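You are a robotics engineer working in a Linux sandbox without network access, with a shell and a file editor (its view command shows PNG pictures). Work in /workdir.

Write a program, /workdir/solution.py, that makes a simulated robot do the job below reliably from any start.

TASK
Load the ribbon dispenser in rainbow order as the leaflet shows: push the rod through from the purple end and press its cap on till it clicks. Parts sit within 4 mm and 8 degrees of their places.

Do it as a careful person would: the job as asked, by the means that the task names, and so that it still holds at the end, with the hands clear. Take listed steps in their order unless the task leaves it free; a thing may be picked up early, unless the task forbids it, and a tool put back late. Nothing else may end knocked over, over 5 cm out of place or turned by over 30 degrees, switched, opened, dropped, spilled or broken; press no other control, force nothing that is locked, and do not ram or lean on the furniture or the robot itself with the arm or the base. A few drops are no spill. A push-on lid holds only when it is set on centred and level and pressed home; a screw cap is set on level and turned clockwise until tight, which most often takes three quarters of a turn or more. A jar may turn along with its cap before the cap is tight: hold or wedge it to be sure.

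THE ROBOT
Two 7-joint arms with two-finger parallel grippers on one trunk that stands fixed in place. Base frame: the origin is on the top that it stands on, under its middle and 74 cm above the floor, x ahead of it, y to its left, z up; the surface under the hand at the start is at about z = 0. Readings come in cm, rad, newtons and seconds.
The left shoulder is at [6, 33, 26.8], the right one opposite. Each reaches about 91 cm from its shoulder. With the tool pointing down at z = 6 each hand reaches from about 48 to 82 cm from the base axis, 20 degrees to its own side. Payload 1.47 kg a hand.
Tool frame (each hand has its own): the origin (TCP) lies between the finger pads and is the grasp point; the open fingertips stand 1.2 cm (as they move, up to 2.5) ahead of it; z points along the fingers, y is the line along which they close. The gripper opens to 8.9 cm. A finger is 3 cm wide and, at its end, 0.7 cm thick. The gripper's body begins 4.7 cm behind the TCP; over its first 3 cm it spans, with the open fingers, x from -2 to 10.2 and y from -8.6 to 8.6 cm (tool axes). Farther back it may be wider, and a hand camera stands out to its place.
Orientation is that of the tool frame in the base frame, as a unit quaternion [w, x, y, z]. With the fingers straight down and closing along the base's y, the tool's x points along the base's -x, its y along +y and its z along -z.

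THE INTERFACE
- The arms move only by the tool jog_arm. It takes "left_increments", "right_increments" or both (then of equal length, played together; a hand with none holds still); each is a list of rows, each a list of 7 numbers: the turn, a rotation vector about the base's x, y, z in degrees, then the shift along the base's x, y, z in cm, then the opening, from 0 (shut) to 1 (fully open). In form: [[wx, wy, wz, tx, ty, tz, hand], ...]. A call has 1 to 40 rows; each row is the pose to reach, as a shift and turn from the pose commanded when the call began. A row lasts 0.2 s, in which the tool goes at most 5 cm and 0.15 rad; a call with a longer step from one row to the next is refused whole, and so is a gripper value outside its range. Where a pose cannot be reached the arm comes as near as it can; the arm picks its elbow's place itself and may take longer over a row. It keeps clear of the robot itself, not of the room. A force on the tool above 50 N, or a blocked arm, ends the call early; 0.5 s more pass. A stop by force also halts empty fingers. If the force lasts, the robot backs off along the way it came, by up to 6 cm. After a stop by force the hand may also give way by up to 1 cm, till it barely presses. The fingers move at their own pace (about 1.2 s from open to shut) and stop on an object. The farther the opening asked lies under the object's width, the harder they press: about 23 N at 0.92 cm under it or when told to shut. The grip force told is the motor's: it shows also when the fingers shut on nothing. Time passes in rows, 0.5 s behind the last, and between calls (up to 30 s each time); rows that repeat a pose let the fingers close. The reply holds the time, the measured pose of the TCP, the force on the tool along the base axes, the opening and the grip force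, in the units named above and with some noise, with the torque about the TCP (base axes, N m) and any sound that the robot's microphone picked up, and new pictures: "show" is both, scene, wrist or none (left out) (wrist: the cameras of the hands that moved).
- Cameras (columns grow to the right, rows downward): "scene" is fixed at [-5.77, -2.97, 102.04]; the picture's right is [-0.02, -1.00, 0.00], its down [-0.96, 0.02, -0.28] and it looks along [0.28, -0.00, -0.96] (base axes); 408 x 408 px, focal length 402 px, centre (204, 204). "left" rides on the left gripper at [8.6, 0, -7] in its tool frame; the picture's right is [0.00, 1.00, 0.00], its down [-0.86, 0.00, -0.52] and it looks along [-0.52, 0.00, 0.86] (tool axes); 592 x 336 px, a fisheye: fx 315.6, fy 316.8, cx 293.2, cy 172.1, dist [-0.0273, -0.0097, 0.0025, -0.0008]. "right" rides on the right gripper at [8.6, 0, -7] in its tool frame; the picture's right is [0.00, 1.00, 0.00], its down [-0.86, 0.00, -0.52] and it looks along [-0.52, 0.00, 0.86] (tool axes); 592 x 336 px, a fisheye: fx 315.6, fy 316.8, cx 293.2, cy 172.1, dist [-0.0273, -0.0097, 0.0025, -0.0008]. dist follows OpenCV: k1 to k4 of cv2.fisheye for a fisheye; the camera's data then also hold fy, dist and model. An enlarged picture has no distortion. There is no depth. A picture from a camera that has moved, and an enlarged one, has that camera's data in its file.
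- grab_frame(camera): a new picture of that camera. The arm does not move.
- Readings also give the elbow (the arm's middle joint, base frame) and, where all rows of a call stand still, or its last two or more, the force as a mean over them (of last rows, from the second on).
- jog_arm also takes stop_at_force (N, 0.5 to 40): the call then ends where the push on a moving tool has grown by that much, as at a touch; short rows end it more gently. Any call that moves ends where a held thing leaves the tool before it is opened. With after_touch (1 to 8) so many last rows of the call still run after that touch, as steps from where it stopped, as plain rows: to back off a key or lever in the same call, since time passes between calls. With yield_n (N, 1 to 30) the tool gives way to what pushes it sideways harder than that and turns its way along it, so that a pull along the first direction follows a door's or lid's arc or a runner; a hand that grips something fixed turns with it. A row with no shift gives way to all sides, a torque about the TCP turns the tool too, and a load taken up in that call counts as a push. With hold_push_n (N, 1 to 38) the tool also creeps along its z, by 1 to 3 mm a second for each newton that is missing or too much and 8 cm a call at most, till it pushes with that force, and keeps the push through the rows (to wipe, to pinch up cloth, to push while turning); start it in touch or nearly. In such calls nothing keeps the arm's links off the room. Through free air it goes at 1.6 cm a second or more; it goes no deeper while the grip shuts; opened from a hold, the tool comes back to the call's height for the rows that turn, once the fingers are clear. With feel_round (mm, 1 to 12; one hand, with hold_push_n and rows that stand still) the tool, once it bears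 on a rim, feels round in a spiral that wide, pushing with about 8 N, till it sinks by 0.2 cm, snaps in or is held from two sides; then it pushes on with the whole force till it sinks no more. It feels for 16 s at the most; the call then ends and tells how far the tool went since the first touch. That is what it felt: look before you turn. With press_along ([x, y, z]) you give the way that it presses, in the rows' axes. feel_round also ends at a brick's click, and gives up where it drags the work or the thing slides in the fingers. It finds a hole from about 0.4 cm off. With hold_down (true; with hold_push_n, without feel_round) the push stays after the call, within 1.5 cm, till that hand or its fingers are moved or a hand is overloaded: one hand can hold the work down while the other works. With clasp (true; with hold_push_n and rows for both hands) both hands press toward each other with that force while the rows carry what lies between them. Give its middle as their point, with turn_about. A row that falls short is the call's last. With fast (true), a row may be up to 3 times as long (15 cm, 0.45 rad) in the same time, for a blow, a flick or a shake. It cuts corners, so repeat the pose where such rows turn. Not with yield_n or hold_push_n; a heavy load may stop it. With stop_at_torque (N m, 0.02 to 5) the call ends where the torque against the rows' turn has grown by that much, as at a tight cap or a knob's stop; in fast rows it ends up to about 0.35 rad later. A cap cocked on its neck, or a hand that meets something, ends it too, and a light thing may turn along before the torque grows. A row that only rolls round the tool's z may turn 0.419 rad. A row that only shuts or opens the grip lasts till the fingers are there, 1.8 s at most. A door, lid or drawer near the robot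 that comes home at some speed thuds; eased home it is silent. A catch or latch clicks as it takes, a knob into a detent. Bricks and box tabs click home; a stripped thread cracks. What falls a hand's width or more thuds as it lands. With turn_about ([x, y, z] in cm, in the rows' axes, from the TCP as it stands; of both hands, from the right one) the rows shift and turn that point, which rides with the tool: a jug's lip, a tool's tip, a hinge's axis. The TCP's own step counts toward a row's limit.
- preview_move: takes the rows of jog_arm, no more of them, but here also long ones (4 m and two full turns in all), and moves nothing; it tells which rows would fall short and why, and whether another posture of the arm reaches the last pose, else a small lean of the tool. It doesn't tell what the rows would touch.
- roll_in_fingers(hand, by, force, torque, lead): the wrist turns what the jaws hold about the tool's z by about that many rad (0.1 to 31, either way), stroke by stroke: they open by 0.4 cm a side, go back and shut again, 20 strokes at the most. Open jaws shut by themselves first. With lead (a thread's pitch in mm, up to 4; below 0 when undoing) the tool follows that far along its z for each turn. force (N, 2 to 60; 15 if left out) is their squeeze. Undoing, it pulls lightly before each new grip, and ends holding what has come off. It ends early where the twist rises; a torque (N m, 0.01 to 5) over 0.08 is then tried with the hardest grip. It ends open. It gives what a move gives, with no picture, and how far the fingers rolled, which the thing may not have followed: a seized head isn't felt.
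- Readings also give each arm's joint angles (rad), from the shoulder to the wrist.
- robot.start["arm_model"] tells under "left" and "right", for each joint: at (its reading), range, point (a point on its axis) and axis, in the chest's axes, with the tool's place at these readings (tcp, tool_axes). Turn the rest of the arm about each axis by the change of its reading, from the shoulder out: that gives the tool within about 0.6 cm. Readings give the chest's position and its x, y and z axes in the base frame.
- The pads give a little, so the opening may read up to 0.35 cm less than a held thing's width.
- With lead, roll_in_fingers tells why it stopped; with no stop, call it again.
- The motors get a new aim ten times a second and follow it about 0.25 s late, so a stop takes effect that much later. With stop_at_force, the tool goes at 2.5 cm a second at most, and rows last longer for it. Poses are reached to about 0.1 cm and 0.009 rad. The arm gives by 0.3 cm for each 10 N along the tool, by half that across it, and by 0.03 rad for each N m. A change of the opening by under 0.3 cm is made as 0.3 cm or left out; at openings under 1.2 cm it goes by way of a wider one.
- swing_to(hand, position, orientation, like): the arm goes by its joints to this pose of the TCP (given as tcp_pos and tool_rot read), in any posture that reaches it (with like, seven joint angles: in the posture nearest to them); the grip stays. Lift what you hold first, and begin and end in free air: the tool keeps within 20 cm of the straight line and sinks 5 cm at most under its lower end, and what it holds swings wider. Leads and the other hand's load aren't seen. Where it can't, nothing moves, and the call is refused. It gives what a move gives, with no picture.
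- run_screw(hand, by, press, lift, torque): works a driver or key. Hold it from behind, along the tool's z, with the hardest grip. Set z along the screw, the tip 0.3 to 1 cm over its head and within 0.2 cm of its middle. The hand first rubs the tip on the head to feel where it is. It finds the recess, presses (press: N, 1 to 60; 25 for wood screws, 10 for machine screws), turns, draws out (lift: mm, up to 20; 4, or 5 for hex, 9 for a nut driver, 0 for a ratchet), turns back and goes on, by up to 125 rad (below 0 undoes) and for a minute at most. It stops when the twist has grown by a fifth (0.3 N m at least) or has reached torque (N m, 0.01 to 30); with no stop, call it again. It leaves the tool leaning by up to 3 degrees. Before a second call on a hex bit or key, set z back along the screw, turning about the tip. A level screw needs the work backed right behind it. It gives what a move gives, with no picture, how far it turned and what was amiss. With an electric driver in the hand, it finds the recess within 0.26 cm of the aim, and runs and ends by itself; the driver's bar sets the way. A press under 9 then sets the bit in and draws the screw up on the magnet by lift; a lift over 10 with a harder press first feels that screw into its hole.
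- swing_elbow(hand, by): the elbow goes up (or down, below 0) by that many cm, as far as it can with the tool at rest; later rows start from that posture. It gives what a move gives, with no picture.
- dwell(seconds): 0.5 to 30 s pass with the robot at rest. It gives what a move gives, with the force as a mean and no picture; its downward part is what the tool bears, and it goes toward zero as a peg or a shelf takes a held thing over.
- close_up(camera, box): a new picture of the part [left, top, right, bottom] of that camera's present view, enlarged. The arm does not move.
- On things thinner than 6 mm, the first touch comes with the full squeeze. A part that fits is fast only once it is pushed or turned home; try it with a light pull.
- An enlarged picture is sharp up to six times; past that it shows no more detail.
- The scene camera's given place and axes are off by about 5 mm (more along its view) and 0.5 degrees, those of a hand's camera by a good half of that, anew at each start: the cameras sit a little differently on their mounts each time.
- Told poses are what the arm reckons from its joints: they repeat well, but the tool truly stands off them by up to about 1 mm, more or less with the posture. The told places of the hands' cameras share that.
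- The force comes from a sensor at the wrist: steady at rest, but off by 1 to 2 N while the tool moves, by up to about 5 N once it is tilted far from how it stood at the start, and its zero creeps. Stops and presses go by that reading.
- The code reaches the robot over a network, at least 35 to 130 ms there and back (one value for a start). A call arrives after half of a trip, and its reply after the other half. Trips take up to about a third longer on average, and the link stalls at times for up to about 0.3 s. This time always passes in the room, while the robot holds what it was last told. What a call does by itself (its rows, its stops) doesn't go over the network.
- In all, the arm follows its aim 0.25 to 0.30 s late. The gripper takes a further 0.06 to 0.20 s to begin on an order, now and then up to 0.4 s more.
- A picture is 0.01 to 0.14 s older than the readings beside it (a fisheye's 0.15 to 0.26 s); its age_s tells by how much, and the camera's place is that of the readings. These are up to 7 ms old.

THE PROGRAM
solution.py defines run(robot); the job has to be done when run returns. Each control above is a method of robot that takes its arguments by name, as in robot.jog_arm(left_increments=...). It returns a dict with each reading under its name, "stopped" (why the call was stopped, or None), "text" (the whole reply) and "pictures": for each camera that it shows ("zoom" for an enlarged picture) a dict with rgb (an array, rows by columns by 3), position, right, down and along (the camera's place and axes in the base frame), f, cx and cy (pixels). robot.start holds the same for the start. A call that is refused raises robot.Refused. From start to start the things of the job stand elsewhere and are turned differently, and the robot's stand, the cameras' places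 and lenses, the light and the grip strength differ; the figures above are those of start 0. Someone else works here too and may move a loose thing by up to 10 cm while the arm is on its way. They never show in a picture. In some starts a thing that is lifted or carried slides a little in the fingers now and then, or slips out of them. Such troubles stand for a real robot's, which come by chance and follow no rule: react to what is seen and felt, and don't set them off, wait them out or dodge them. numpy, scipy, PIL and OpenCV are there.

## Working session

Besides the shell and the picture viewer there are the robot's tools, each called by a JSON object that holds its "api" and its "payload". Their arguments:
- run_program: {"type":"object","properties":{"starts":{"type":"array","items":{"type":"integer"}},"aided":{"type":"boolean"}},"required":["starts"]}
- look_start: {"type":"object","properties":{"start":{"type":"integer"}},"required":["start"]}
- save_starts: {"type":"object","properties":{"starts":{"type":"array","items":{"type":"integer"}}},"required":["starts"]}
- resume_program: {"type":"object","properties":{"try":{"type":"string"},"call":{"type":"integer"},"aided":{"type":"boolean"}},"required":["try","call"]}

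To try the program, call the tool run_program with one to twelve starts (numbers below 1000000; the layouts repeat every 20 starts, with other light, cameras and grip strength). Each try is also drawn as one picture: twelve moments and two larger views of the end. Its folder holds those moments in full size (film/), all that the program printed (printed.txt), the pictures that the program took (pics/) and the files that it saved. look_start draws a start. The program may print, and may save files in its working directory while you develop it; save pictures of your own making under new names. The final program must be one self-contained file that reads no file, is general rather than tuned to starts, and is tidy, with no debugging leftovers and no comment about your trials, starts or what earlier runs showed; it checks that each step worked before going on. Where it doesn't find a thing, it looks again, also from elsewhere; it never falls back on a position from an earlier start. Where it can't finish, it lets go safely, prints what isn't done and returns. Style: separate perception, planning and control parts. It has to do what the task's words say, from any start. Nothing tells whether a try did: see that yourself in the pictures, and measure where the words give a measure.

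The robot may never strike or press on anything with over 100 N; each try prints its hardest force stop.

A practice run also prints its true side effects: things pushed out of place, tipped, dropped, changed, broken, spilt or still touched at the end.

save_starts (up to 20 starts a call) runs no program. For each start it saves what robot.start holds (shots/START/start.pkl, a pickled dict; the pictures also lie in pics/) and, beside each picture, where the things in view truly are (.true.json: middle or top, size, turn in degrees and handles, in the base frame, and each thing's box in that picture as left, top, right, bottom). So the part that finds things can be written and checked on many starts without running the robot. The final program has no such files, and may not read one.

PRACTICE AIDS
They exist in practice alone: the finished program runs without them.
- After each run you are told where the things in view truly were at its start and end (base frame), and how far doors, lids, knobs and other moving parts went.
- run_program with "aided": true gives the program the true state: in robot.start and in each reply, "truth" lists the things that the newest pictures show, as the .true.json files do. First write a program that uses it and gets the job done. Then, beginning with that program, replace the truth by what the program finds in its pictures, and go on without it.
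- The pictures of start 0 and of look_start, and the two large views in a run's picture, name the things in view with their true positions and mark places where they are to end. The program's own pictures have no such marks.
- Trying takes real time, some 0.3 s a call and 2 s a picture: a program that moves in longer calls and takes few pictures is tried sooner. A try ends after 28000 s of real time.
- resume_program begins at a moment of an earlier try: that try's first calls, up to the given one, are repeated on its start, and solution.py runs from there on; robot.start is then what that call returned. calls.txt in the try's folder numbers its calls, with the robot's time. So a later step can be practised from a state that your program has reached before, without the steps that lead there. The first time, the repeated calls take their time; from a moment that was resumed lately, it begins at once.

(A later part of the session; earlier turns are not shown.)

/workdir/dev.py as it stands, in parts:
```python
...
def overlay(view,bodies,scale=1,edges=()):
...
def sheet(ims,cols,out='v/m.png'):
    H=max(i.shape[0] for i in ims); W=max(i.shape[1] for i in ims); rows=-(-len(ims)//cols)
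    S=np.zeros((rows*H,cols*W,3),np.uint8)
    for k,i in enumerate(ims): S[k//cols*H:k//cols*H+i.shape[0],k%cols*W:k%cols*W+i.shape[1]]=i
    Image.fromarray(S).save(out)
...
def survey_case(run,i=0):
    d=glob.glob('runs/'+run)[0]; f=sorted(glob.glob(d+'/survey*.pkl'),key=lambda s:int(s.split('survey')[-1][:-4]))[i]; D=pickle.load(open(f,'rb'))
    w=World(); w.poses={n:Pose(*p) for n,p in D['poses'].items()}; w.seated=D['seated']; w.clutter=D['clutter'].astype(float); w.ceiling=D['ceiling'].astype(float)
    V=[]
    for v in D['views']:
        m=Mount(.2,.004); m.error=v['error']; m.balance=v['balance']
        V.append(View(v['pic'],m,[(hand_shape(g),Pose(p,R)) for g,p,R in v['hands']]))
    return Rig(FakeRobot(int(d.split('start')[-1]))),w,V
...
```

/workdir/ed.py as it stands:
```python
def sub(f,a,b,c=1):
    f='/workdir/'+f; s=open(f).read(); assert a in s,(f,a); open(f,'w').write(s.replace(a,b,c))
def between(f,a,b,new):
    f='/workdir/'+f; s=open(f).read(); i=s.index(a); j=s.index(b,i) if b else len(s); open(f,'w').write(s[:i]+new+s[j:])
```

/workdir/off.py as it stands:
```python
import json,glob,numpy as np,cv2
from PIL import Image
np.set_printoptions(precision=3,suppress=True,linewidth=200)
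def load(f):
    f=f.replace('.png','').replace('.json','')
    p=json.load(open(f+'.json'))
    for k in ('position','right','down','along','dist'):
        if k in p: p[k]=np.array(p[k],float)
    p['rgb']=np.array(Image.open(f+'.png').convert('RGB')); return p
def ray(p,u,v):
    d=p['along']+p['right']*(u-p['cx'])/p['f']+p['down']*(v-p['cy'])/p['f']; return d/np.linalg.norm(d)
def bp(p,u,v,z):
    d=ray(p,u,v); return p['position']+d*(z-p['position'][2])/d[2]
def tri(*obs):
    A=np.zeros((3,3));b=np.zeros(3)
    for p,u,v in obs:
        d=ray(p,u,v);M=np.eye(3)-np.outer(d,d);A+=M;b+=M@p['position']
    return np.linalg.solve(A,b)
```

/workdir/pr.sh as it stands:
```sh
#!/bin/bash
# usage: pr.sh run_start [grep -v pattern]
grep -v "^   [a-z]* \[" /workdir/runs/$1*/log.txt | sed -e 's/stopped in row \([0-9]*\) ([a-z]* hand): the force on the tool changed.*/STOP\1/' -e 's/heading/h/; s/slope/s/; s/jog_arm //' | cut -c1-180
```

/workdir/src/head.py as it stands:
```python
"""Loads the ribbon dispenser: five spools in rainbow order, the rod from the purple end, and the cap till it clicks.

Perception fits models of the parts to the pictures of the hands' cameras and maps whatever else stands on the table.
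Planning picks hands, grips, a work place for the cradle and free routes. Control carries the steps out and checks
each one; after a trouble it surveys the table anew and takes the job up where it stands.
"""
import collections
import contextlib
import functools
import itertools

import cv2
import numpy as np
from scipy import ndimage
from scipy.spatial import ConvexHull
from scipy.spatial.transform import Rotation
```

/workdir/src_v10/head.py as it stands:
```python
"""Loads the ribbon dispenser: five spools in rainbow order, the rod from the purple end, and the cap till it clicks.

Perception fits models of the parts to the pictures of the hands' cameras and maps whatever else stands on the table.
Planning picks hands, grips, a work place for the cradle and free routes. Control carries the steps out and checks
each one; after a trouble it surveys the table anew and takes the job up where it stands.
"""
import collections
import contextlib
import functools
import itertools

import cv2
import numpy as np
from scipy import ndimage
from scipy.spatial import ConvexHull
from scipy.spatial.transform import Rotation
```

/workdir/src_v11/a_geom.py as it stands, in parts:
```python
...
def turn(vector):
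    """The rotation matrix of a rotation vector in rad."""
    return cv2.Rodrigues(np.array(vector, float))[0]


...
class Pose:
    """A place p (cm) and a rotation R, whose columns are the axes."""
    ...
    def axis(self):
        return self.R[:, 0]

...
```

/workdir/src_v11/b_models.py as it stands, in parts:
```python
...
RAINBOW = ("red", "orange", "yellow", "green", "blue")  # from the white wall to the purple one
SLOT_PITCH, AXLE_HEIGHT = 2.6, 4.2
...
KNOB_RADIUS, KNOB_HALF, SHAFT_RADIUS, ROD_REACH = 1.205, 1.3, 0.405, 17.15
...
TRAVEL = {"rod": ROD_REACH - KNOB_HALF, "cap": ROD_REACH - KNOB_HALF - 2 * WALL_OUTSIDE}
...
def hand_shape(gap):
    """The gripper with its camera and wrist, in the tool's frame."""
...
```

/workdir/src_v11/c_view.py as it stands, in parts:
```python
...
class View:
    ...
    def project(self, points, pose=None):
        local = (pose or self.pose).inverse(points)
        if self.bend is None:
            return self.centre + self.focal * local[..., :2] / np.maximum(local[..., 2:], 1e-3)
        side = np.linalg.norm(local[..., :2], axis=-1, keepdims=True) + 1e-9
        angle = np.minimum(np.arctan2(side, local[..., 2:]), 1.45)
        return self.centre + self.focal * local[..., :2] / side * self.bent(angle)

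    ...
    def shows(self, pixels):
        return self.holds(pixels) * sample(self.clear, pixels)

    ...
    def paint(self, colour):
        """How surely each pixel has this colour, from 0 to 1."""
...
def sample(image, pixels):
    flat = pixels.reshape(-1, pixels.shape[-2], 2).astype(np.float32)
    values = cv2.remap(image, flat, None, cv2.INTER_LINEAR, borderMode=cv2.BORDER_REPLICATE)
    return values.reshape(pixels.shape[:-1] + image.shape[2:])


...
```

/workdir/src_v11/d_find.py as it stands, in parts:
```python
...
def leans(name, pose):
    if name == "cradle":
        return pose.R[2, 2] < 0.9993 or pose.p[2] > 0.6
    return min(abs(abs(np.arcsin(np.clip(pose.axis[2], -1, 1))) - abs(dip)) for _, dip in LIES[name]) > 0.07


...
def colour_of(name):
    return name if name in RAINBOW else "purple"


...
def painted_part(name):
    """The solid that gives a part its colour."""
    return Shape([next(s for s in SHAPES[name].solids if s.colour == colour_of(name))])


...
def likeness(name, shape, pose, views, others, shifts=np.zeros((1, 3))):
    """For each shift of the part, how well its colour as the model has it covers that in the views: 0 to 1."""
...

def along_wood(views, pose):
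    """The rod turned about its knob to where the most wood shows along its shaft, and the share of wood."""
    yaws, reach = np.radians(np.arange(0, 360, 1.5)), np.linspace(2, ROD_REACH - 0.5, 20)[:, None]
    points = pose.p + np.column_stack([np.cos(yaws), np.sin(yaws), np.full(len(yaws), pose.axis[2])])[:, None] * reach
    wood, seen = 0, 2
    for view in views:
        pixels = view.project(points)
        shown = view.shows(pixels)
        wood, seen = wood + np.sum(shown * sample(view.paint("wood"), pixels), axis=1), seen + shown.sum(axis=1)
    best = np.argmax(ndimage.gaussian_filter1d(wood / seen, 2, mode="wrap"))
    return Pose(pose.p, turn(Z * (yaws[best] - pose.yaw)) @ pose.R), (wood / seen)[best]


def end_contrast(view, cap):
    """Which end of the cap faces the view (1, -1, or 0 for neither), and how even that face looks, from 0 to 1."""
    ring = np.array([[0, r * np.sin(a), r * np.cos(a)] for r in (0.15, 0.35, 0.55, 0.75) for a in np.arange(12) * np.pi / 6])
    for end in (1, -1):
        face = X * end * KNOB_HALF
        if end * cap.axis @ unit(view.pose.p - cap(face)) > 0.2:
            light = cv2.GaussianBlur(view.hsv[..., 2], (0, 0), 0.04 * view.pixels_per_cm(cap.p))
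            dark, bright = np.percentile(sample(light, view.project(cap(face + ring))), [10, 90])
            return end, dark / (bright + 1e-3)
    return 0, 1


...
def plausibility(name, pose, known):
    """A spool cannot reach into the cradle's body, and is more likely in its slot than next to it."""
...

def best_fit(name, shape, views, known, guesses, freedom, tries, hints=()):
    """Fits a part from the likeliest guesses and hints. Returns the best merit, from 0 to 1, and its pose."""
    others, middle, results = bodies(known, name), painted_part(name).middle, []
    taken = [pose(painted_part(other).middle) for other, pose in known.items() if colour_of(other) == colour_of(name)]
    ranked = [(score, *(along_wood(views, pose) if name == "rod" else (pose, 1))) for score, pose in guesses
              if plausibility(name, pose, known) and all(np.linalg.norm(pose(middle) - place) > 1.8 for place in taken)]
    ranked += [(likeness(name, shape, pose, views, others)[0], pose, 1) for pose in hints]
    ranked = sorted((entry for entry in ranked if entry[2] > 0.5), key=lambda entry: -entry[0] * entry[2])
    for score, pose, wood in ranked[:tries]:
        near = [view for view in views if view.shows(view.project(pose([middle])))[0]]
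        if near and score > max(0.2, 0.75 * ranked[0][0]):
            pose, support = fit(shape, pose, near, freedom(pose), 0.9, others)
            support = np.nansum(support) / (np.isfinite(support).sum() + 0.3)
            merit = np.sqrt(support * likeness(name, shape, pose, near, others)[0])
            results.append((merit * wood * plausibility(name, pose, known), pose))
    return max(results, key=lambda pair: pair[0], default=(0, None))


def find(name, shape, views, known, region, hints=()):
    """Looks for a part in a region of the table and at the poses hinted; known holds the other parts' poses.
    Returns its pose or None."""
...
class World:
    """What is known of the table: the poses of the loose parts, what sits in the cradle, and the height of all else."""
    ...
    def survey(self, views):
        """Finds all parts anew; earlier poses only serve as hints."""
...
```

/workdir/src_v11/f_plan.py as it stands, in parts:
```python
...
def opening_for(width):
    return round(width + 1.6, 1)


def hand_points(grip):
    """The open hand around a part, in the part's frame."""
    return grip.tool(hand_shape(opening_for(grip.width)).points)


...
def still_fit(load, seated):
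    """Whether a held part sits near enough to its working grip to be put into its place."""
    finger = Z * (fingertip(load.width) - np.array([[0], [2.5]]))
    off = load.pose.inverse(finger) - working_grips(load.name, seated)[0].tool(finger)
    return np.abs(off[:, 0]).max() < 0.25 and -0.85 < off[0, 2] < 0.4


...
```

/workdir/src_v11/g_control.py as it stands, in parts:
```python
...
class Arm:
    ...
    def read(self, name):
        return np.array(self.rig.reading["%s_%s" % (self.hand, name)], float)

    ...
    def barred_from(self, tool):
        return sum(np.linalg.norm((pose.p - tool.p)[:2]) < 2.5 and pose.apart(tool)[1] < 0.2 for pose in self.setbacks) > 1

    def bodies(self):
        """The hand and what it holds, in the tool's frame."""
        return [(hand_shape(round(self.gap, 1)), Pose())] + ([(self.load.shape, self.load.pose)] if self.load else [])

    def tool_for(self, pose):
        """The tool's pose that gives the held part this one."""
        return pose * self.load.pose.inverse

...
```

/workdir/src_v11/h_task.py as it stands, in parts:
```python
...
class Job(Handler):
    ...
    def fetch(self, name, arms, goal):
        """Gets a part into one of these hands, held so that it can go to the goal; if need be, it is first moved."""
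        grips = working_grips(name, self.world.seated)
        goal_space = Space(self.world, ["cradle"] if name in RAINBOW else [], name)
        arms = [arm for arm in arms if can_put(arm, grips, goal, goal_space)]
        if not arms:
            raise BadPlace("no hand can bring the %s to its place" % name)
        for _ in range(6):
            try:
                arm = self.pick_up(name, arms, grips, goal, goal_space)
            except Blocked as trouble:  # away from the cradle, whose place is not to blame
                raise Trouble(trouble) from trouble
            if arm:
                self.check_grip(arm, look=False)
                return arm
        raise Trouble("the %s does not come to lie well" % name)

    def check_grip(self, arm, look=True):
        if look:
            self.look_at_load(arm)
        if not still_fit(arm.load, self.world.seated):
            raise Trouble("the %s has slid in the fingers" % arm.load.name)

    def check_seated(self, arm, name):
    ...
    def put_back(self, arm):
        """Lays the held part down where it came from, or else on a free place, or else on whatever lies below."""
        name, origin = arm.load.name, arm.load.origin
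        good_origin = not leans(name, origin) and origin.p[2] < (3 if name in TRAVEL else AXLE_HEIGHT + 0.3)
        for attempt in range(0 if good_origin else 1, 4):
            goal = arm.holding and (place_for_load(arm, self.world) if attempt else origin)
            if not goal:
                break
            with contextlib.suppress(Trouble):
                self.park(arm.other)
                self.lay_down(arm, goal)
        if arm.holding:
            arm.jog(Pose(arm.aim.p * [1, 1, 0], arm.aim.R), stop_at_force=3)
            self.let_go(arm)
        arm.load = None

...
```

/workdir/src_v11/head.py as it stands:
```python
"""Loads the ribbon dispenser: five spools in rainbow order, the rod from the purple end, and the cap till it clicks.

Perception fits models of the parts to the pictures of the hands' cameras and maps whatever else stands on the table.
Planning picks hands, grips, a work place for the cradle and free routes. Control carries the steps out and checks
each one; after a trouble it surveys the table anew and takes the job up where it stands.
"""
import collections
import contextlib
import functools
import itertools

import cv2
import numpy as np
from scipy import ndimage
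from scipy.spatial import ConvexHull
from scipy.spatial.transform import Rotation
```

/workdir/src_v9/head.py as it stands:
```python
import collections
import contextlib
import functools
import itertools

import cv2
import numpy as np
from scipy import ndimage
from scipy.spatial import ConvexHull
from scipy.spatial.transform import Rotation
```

```bash
cd /workdir && cat > q20.py <<'EOF'
exec(open('dev.py').read())
run=sys.argv[1]; who=sys.argv[2]
_fit=fit
def fit(shape,pose,views,*a):
    p,s=_fit(shape,pose,views,*a)
    if CUR==who: print('     ',CUR,pose,'->',p,s,likeness(CUR,shape,p,views,a[2]),along_wood(views,p)[1] if who=='rod' else '')
    return p,s
_find=find
def find(name,*a):
    global CUR; CUR=name; return _find(name,*a)
for i in map(int,sys.argv[3:]):
    rig,w0,_=survey_case(run,i-1); rig,w,V=survey_case(run,i)
    w0.seated=w.seated; w0.poses={n:w.poses[n] for n in w.poses if n!=who}
    t=time.time(); w0.survey(V); print(i,w0.seated,w0.poses,time.time()-t)
    sheet([overlay(v,w0.bodies()) for v in V],2,'v/m.png')
EOF
ls runs/044_start248/survey*; OMP_NUM_THREADS=1 python3 q20.py 044_start248 rod 4 | cut -c1-250
```

```text
runs/044_start248/survey032.pkl
runs/044_start248/survey097.pkl
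runs/044_start248/survey121.pkl
runs/044_start248/survey290.pkl
runs/044_start248/survey409.pkl
runs/044_start248/survey439.pkl
runs/044_start248/survey469.pkl
      rod [40.00 -11.00 1.25] heading 61.5 slope -2.9 -> [40.03 -11.15 1.23] heading 69.0 slope -2.5 [0.338 0.267 0.306 0.453 0.304] [0.665] 0.847209
      rod [39.90 -10.90 2.00] heading 64.5 slope 0.0 -> [39.95 -11.16 1.85] heading 71.6 slope -0.5 [0.406 0.347 0.323 0.478 0.325] [0.623] 0.85019946
      rod [40.00 -11.00 1.50] heading 66.0 slope 5.7 -> [39.98 -11.14 1.57] heading 75.2 slope 26.7 [0.488 0.315 0.273 0.484 0.559] [0.668] 0.7716628
      rod [40.00 -11.00 1.50] heading 60.0 slope -5.7 -> [39.96 -11.21 1.66] heading 65.4 slope -11.7 [0.369 0.352 0.368 0.475 0.312] [0.65] 0.86215335
      rod [40.00 -11.00 1.50] heading 63.0 slope 0.0 -> [39.96 -11.21 1.64] heading 69.6 slope 0.9 [0.382 0.348 0.343 0.476 0.298] [0.643] 0.84720886
      rod [40.00 -11.00 1.50] heading 63.0 slope 0.0 -> [39.96 -11.21 1.64] heading 69.6 slope 0.9 [0.382 0.348 0.343 0.476 0.298] [0.643] 0.84720886
      rod [40.00 -11.00 1.50] heading 66.0 slope 5.7 -> [39.98 -11.14 1.57] heading 75.2 slope 26.7 [0.488 0.315 0.273 0.484 0.559] [0.668] 0.7716628
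      rod [40.00 -11.00 1.50] heading 57.0 slope -11.5 -> [40.01 -11.11 1.66] heading 65.9 slope -17.7 [0.357 0.321 0.394 0.492 0.324] [0.672] 0.875184
      rod [40.00 -11.00 1.50] heading 52.5 slope -17.2 -> [40.01 -11.25 1.67] heading 57.5 slope -27.2 [0.391 0.414 0.431 0.435 0.359] [0.673] 0.8808767
      rod [40.00 -11.00 1.50] heading 60.0 slope -5.7 -> [39.96 -11.21 1.66] heading 65.4 slope -11.7 [0.369 0.352 0.368 0.475 0.312] [0.65] 0.86215335
4 ('red', 'orange', 'yellow', 'green', 'blue') {'cradle': [20.92 -2.15 -0.03] heading 67.4 slope -0.1, 'rod': [39.95 -11.16 1.85] heading 71.6 slope -0.5, 'cap': [30.22 24.17 1.15] heading -77.2 slope 0.3} 72.42137622833252
```

View /workdir/v/m.png

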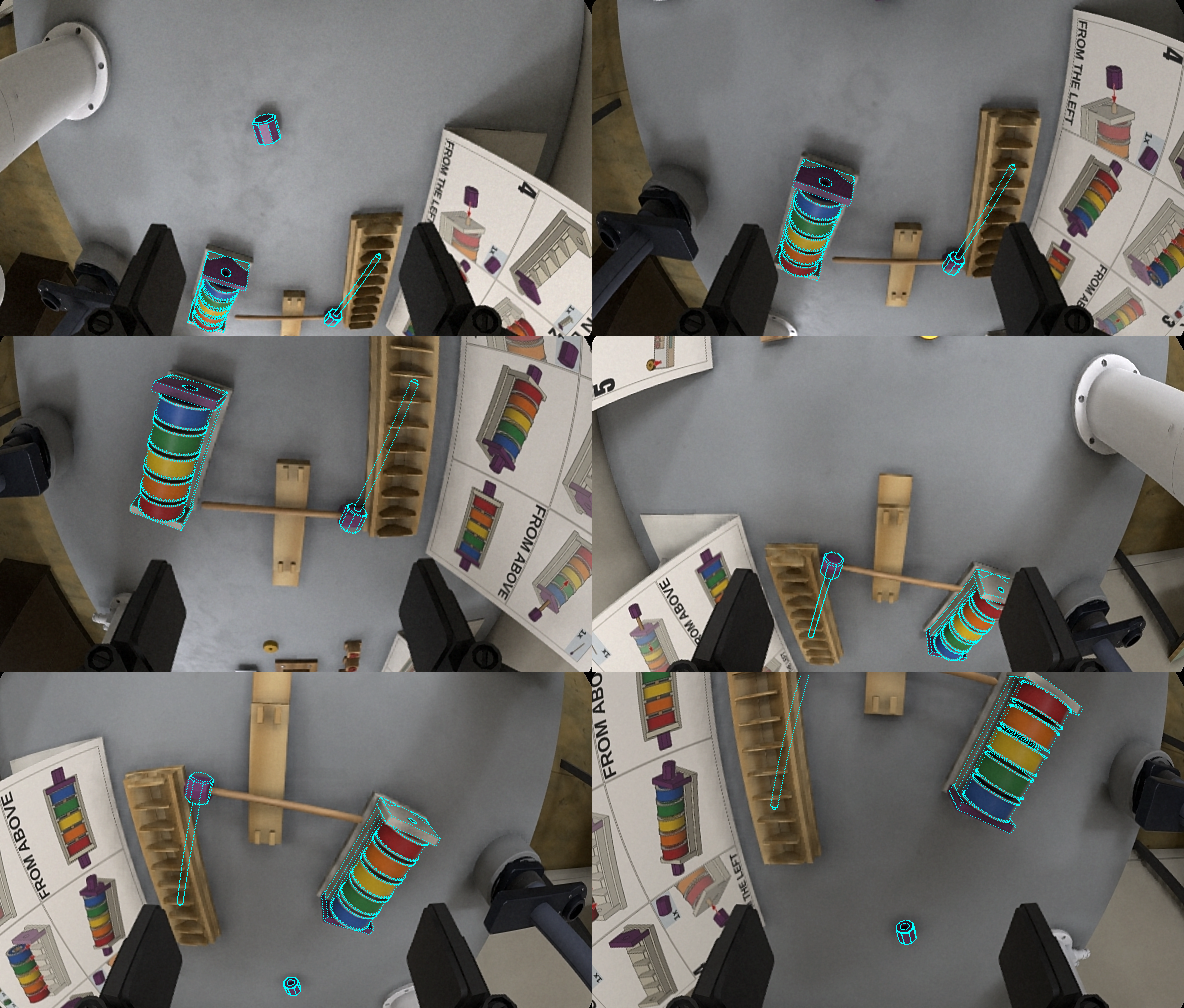

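```bash
cd /workdir && python3 - <<'EOF'
from ed import *
between('src/d_find.py', "def along_wood(", "def end_contrast", '''def along_wood(views, pose):
    """The rod turned about its knob to each heading at which much wood shows along its shaft, and how sure that is."""
    yaws, reach = np.radians(np.arange(0, 360, 1.5)), np.linspace(2, ROD_REACH - 0.5, 20)[:, None]
    points = pose.p + np.column_stack([np.cos(yaws), np.sin(yaws), np.full(len(yaws), pose.axis[2])])[:, None] * reach
    wood, seen = 0, 2
    for view in views:
        pixels = view.project(points)
        shown = view.shows(pixels)
        wood, seen = wood + np.sum(shown * sample(view.paint("wood"), pixels), axis=1), seen + shown.sum(axis=1)
    shares = ndimage.gaussian_filter1d(wood / seen, 1, mode="wrap")
    peaks = np.flatnonzero((shares == ndimage.maximum_filter1d(shares, 31, mode="wrap")) & (shares > 0.45))
    return [(Pose(pose.p, turn(Z * (yaws[k] - pose.yaw)) @ pose.R), min(1, shares[k] / 0.7)) for k in peaks]


''')
between('src/d_find.py', "def best_fit(", "def find(", '''def best_fit(name, shape, views, known, guesses, freedom, tries, hints=()):
    """Fits a part from the likeliest guesses and hints. Returns the best merit, from 0 to about 1, and its pose."""
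    others, middle, results = bodies(known, name), painted_part(name).middle, []
    taken = [pose(painted_part(other).middle) for other, pose in known.items() if colour_of(other) == colour_of(name)]
    ranked = [(score, along_wood(views, pose) if name == "rod" else [(pose, 1)]) for score, pose in guesses
              if plausibility(name, pose, known) and all(np.linalg.norm(pose(middle) - place) > 1.8 for place in taken)]
    ranked += [(likeness(name, shape, pose, views, others)[0], [(pose, 1)]) for pose in hints]
    ranked = sorted((entry for entry in ranked if entry[1]), key=lambda entry: -entry[0])
    for score, starts in ranked[:tries]:
        for pose, wood in starts:
            near = [view for view in views if view.shows(view.project(pose([middle])))[0]]
            if near and score > max(0.2, 0.75 * ranked[0][0]):
                pose, support = fit(shape, pose, near, freedom(pose), 0.9, others)
                support = np.nansum(support) / (np.isfinite(support).sum() + 0.3)
                merit = np.sqrt(support * likeness(name, shape, pose, near, others)[0])
                results.append((merit * wood * plausibility(name, pose, known), pose))
    return max(results, key=lambda pair: pair[0], default=(0, None))


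''')
sub('src/f_plan.py', '''    """The open hand around a part, in the part's frame."""
    return grip.tool(hand_shape(opening_for(grip.width)).points)
''', '''    """The open hand around a part, and the fingers' ends as they close on it, in the part's frame."""
    closed = hand_shape(grip.width).points
    return grip.tool(np.r_[hand_shape(opening_for(grip.width)).points, closed[closed[:, 2] > 1]])
''')
sub('src/h_task.py', """                self.check_grip(arm, look=False)
""", """                self.check_grip(arm, look=False)
""")
sub('src/h_task.py', """        if not still_fit(arm.load, self.world.seated):
            raise""", """        if not still_fit(arm.load, self.world.seated):
            arm.setbacks.append(arm.tool_for(arm.load.origin))
            raise""")
sub('src/h_task.py', """        good_origin = not leans(name, origin) and origin.p[2] < (3 if name in TRAVEL else AXLE_HEIGHT + 0.3)
""", """        good_origin = (not leans(name, origin) and origin.p[2] < (3 if name in TRAVEL else AXLE_HEIGHT + 0.3)
                       and not arm.barred_from(arm.tool_for(origin)))
""")
EOF
./mk.sh; sed -i 's/,along_wood(views,p)\[1\] if who==.rod. else ..//' q20.py; OMP_NUM_THREADS=1 python3 q20.py 044_start248 rod 4 5 | cut -c1-250
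```

```text
      rod [40.00 -11.00 1.25] heading 60.0 slope -2.9 -> [40.12 -11.01 1.29] heading 63.4 slope -2.2 [0.31  0.275 0.301 0.423 0.334] [0.661]
      rod [39.90 -10.90 2.00] heading 63.0 slope 0.0 -> [39.95 -11.14 1.85] heading 70.7 slope -0.1 [0.405 0.324 0.327 0.475 0.339] [0.62]
      rod [39.90 -10.90 2.00] heading 174.0 slope 0.0 -> [39.92 -10.97 1.53] heading 171.9 slope 0.9 [0.693 0.664 0.606 0.615 0.444] [0.792]
      rod [39.90 -10.90 2.00] heading -4.5 slope 0.0 -> [39.86 -10.97 1.47] heading -6.3 slope -0.3 [0.674 0.712 0.523 0.552 0.427] [0.76]
4 ('red', 'orange', 'yellow', 'green', 'blue') {'cradle': [20.92 -2.15 -0.03] heading 67.4 slope -0.1, 'rod': [39.92 -10.97 1.53] heading 171.9 slope 0.9, 'cap': [30.22 24.17 1.15] heading -77.2 slope 0.3} 40.34315609931946
      rod [40.00 -11.00 1.25] heading 60.0 slope -2.9 -> [40.04 -11.25 1.20] heading 60.6 slope -2.8 [0.343 0.28  0.245 0.405 0.363] [0.669]
      rod [39.90 -10.90 2.00] heading 64.5 slope 0.0 -> [39.93 -11.15 1.88] heading 70.5 slope -0.1 [0.423 0.366 0.327 0.38  0.349] [0.617]
      rod [39.90 -10.90 2.00] heading 174.0 slope 0.0 -> [39.88 -10.97 1.52] heading 173.1 slope 1.2 [0.62  0.689 0.654 0.557 0.415] [0.787]
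      rod [39.90 -10.90 2.00] heading -4.5 slope 0.0 -> [39.84 -10.96 1.47] heading -5.8 slope -0.9 [0.615 0.737 0.549 0.554 0.429] [0.76]
5 ('red', 'orange', 'yellow', 'green', 'blue') {'cradle': [20.91 -2.19 -0.05] heading 67.4 slope -0.2, 'rod': [39.88 -10.97 1.52] heading 173.1 slope 1.2, 'cap': [30.21 24.18 1.13] heading -77.5 slope 0.5} 39.93648552894592
```

```bash
cd /workdir && cat > q21.py <<'EOF'
exec(open('dev.py').read())
cases=[]
for d in sorted(glob.glob('runs/04[234]_start*')):
    n=len(glob.glob(d+'/survey*.pkl'))
    cases+=[(d[5:],i) for i in range(n)]
cases=cases[int(sys.argv[1])::int(sys.argv[2])]
for run,i in cases:
    rig,w,V=survey_case(run,i); w0=World()
    if i:
        _,p,_=survey_case(run,i-1); w0.clutter,w0.ceiling=p.clutter,p.ceiling; w0.seated=w.seated
        if 'cradle' in w.poses: w0.poses={'cradle':w.poses['cradle']}
    t=time.time(); w0.survey(V); out=[]
    if w0.seated!=w.seated: out.append('seated %s was %s'%(w0.seated,w.seated))
    for n in set(w.poses)|set(w0.poses):
        a,b=w0.poses.get(n),w.poses.get(n)
        if a is None or b is None or np.linalg.norm(a.p-b.p)>0.3 or (abs(a.axis@b.axis) if n in RAINBOW else a.axis@b.axis)<0.995: out.append('%s %s was %s'%(n,a,b))
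    print(run,i,'%.0fs'%(time.time()-t),'; '.join(out),flush=True)
EOF
(OMP_NUM_THREADS=1 python3 q21.py 0 2 > v/a.txt 2>&1 & OMP_NUM_THREADS=1 python3 q21.py 1 2 > v/b.txt 2>&1; wait); cat v/a.txt v/b.txt | sort | awk 'NF>3' | cut -c1-330; cat v/a.txt v/b.txt | wc -l
```

```text
Still running in the background as job /tmp/bash_jobs.1000/e96b03c00b4f (pid 12710).
```

```bash
cat /tmp/bash_jobs.1000/e96b03c00b4f/stdout /tmp/bash_jobs.1000/e96b03c00b4f/stderr; cd /workdir; cat v/a.txt v/b.txt | awk '{print $3}' | sort -n | tail -5
```

```text
042_start116 0 22s rod [27.75 -4.98 1.10] heading -62.1 slope 0.1 was [31.24 -28.22 1.86] heading 94.4 slope -0.1; cap [31.25 -28.20 1.77] heading 93.9 slope 0.0 was [27.77 -5.02 1.06] heading -56.9 slope 0.4
042_start116 1 33s cap [31.29 -28.19 1.76] heading 93.8 slope 0.0 was [27.74 -5.00 1.06] heading -57.0 slope 0.3; rod [27.75 -4.99 1.10] heading -61.6 slope 0.5 was [31.29 -28.22 1.86] heading 93.9 slope 0.2
043_start212 3 27s seated ('red', 'orange', 'yellow', 'green', 'blue') was ('yellow', 'green', 'blue'); orange None was [42.74 -32.28 2.45] heading 89.1 slope 0.3; red None was [42.75 -34.92 2.50] heading 89.8 slope 0.3
043_start212 4 29s seated ('red', 'orange', 'yellow', 'green', 'blue') was ('red', 'yellow', 'green', 'blue'); orange None was [42.79 -32.28 2.39] heading 88.5 slope 0.6
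043_start212 5 30s seated ('red', 'orange', 'yellow', 'green', 'blue') was ('orange', 'yellow', 'green', 'blue'); red None was [43.07 25.10 1.09] heading -97.8 slope 21.2
043_start216 0 18s cap [31.15 -28.04 1.88] heading 93.5 slope 0.2 was [27.70 -4.95 1.19] heading -59.0 slope -0.1; rod [27.67 -4.89 1.17] heading -62.1 slope -2.7 was [31.17 -28.07 1.96] heading 93.3 slope -0.1
043_start236 0 18s cap [31.22 -28.05 1.64] heading 93.2 slope 0.0 was [27.70 -4.91 0.96] heading -58.2 slope 0.8; rod [27.66 -4.84 0.95] heading -61.8 slope -2.3 was [31.23 -28.08 1.70] heading 93.8 slope -3.1
044_start248 4 34s rod [39.92 -10.97 1.53] heading 171.9 slope 0.9 was [39.95 -11.16 1.85] heading 71.6 slope -0.5
044_start248 5 34s rod [39.88 -10.97 1.52] heading 173.1 slope 1.2 was [39.90 -11.36 1.70] heading 73.2 slope 0.0
044_start248 6 36s rod [39.92 -10.94 1.55] heading 172.3 slope 1.0 was [39.92 -11.28 1.68] heading 74.7 slope -0.3
044_start250 1 16s rod [24.41 -15.38 2.03] heading 106.4 slope -0.2 was [24.33 -15.25 1.71] heading 106.4 slope 0.4
044_start250 2 24s rod [24.39 -15.36 2.00] heading 106.1 slope -0.9 was [24.32 -15.26 1.68] heading 105.6 slope -0.5
044_start250 3 33s rod [23.70 -11.54 2.69] heading 88.3 slope -0.2 was [23.86 -11.28 3.06] heading 96.6 slope -10.3
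044_start259 4 24s rod [22.72 0.39 1.55] heading 26.8 slope 1.7 was [22.74 0.37 1.41] heading 26.3 slope 8.9
044_start259 5 25s rod [22.68 0.39 1.49] heading 22.8 slope -1.1 was [22.72 0.37 1.38] heading 25.9 slope 8.7
82
40s
41s
42s
44s
45s
```

```bash
cd /workdir && sed -i 's/    rig,w0,_=survey_case(run,i-1); rig,w,V=survey_case(run,i)/    rig,w,V=survey_case(run,i); w0=survey_case(run,i-1)[1] if i else World()/; s/if n!=who}/if n=="cradle" and i}/' q20.py && OMP_NUM_THREADS=1 python3 q20.py 043_start216 rod 0 | cut -c1-200; cp v/m.png v/m1.png; OMP_NUM_THREADS=1 python3 q20.py 044_start259 rod 4 | cut -c1-200;  OMP_NUM_THREADS=1 python3 q20.py 044_start250 rod 3 | cut -c1-200; ./pr.sh 044_start250 | grep -A12 "DROP rod" | cut -c1-150;  ./pr.sh 044_start259 | grep -A12 "DROP rod" | cut -c1-150
```

```text
      rod [27.60 -5.00 1.25] heading -76.5 slope -2.9 -> [27.67 -4.89 1.17] heading -62.1 slope -2.7 [0.75  0.697 0.655 0.545 0.537 0.602] [0.784]
      rod [27.60 -4.90 2.00] heading -75.0 slope 0.0 -> [27.66 -4.89 1.20] heading -63.2 slope 0.0 [0.751 0.688 0.622 0.529 0.515 0.584] [0.779]
      rod [31.00 -28.00 2.00] heading 93.0 slope 0.0 -> [31.17 -28.07 1.96] heading 93.4 slope -0.1 [0.418 0.493 0.787] [0.635]
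0 () {'cradle': [12.91 -9.53 0.04] heading -69.4 slope 0.0, 'red': [42.63 1.71 4.20] heading 106.5 slope 0.3, 'orange': [37.98 16.59 4.20] heading 106.5 slope 0.2, 'yellow': [44.17 -3.23 4.15] heading
      rod [22.60 0.10 1.25] heading 15.0 slope -2.9 -> [22.68 0.40 1.50] heading 24.5 slope -1.4 [0.522 0.593 0.692 0.421 0.474 0.411] [0.724]
      rod [23.00 0.50 2.00] heading 27.0 slope 0.0 -> [22.72 0.39 1.55] heading 26.8 slope 1.7 [0.553 0.576 0.627 0.525 0.581 0.476] [0.723]
4 ('red', 'orange', 'yellow', 'green', 'blue') {'cradle': [28.04 -26.03 -0.07] heading 90.0 slope 0.3, 'rod': [22.72 0.39 1.55] heading 26.8 slope 1.7, 'cap': [22.90 19.96 1.24] heading -64.2 slope -0
      rod [23.60 -12.00 2.00] heading 19.5 slope 0.0 -> [23.91 -11.77 2.79] heading 11.6 slope -0.4 [0.347 0.317 0.361 0.314 0.321] [0.585]
      rod [23.60 -12.00 2.00] heading 94.5 slope 0.0 -> [23.70 -11.54 2.69] heading 88.3 slope -0.2 [0.414 0.37  0.449 0.292 0.269] [0.661]
      rod [23.60 -12.00 2.00] heading -39.0 slope 0.0 -> [23.59 -11.95 2.35] heading -42.9 slope -0.2 [0.252 0.307 0.272 0.189 0.134] [0.49]
3 ('red', 'orange', 'yellow', 'green', 'blue') {'cradle': [34.08 20.14 -0.21] heading -134.6 slope -0.2, 'rod': [23.70 -11.54 2.69] heading 88.3 slope -0.2, 'cap': [20.29 20.39 0.93] heading -83.3 slo
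DROP rod [26.46 -10.65 12.68] h 106.6 s -0.0
   #331 t650 right p[ 26.64 -11.31  14.5 ] f[ 0.   0.  -0.2] gap 3.01  {'heard': 'thud'}
Trouble: dropped.
#332 cpu202 put_back right
#358 cpu208 survey 6
  seated ('red', 'orange', 'yellow', 'green', 'blue') missing []
#358 cpu265 place_cradle 
#358 cpu265 insert_rod 
#358 cpu266 approach rod right c0.0 -> [15.88 1.69 3.93] h 45.4 s 0.1
  fit139 #362 rod [23.92 -11.30 3.36] h 96.3 s -10.3 moved [-0.02 -0.06 -0.05] sup [0.95] err [ 0.08 -0.07 -0.06] -100.7
  fit140 #364 rod [23.93 -11.29 3.37] h 96.3 s -10.5 moved [ 0.01 -0.01  0.01] sup [0.93] err [ 0.08 -0.08 -0.07] -100.7
   #366 t731 right p[ 23.83 -11.6    5.19] f[-0.1 -0.2  0. ] gap 4.00  
  fit141 #370 rod [23.94 -11.20 10.68] h 96.0 s -10.5 moved [ 0.05 -0.06 -0.  ] sup [0.71] err [ 0.17 -0.14 -0.03] -100.0
DROP rod [27.30 -6.79 10.80] h 16.9 s -2.9
Trouble: dropped.
#391 cpu258 put_back left
#417 cpu263 survey 6
  seated ('red', 'orange', 'yellow', 'green', 'blue') missing []
#417 cpu310 place_cradle 
#417 cpu310 insert_rod 
#417 cpu311 approach rod left c0.0 -> [28.07 -0.15 4.26] h -90.1 s -0.3
  fit129 #421 rod [22.67 0.34 1.44] h 25.9 s 8.1 moved [-0.07  0.    0.05] sup [0.63] err [-0.06 -0.   -0.02] -88.1
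  fit130 #421 rod [22.77 0.39 1.28] h 25.9 s 8.6 moved [-0.15  0.08  0.29] sup [0.5] err [ 0.03 -0.   -0.14] -88.1
  fit131 #421 rod [22.69 0.35 1.42] h 25.9 s 8.2 moved [-0.56  0.    0.02] sup [0.57] err [-0.04 -0.   -0.04] -88.1
  fit132 #421 rod [22.67 0.34 1.44] h 25.9 s 8.1 moved [0.43 0.   0.05] sup [0.76] err [-0.06 -0.   -0.02] -88.1
  fit133 #423 rod [22.72 0.28 1.37] h 25.9 s 8.1 moved [ 0.01 -0.06 -0.09] sup [0.88] err [-0.05 -0.07 -0.09] -88.1
```

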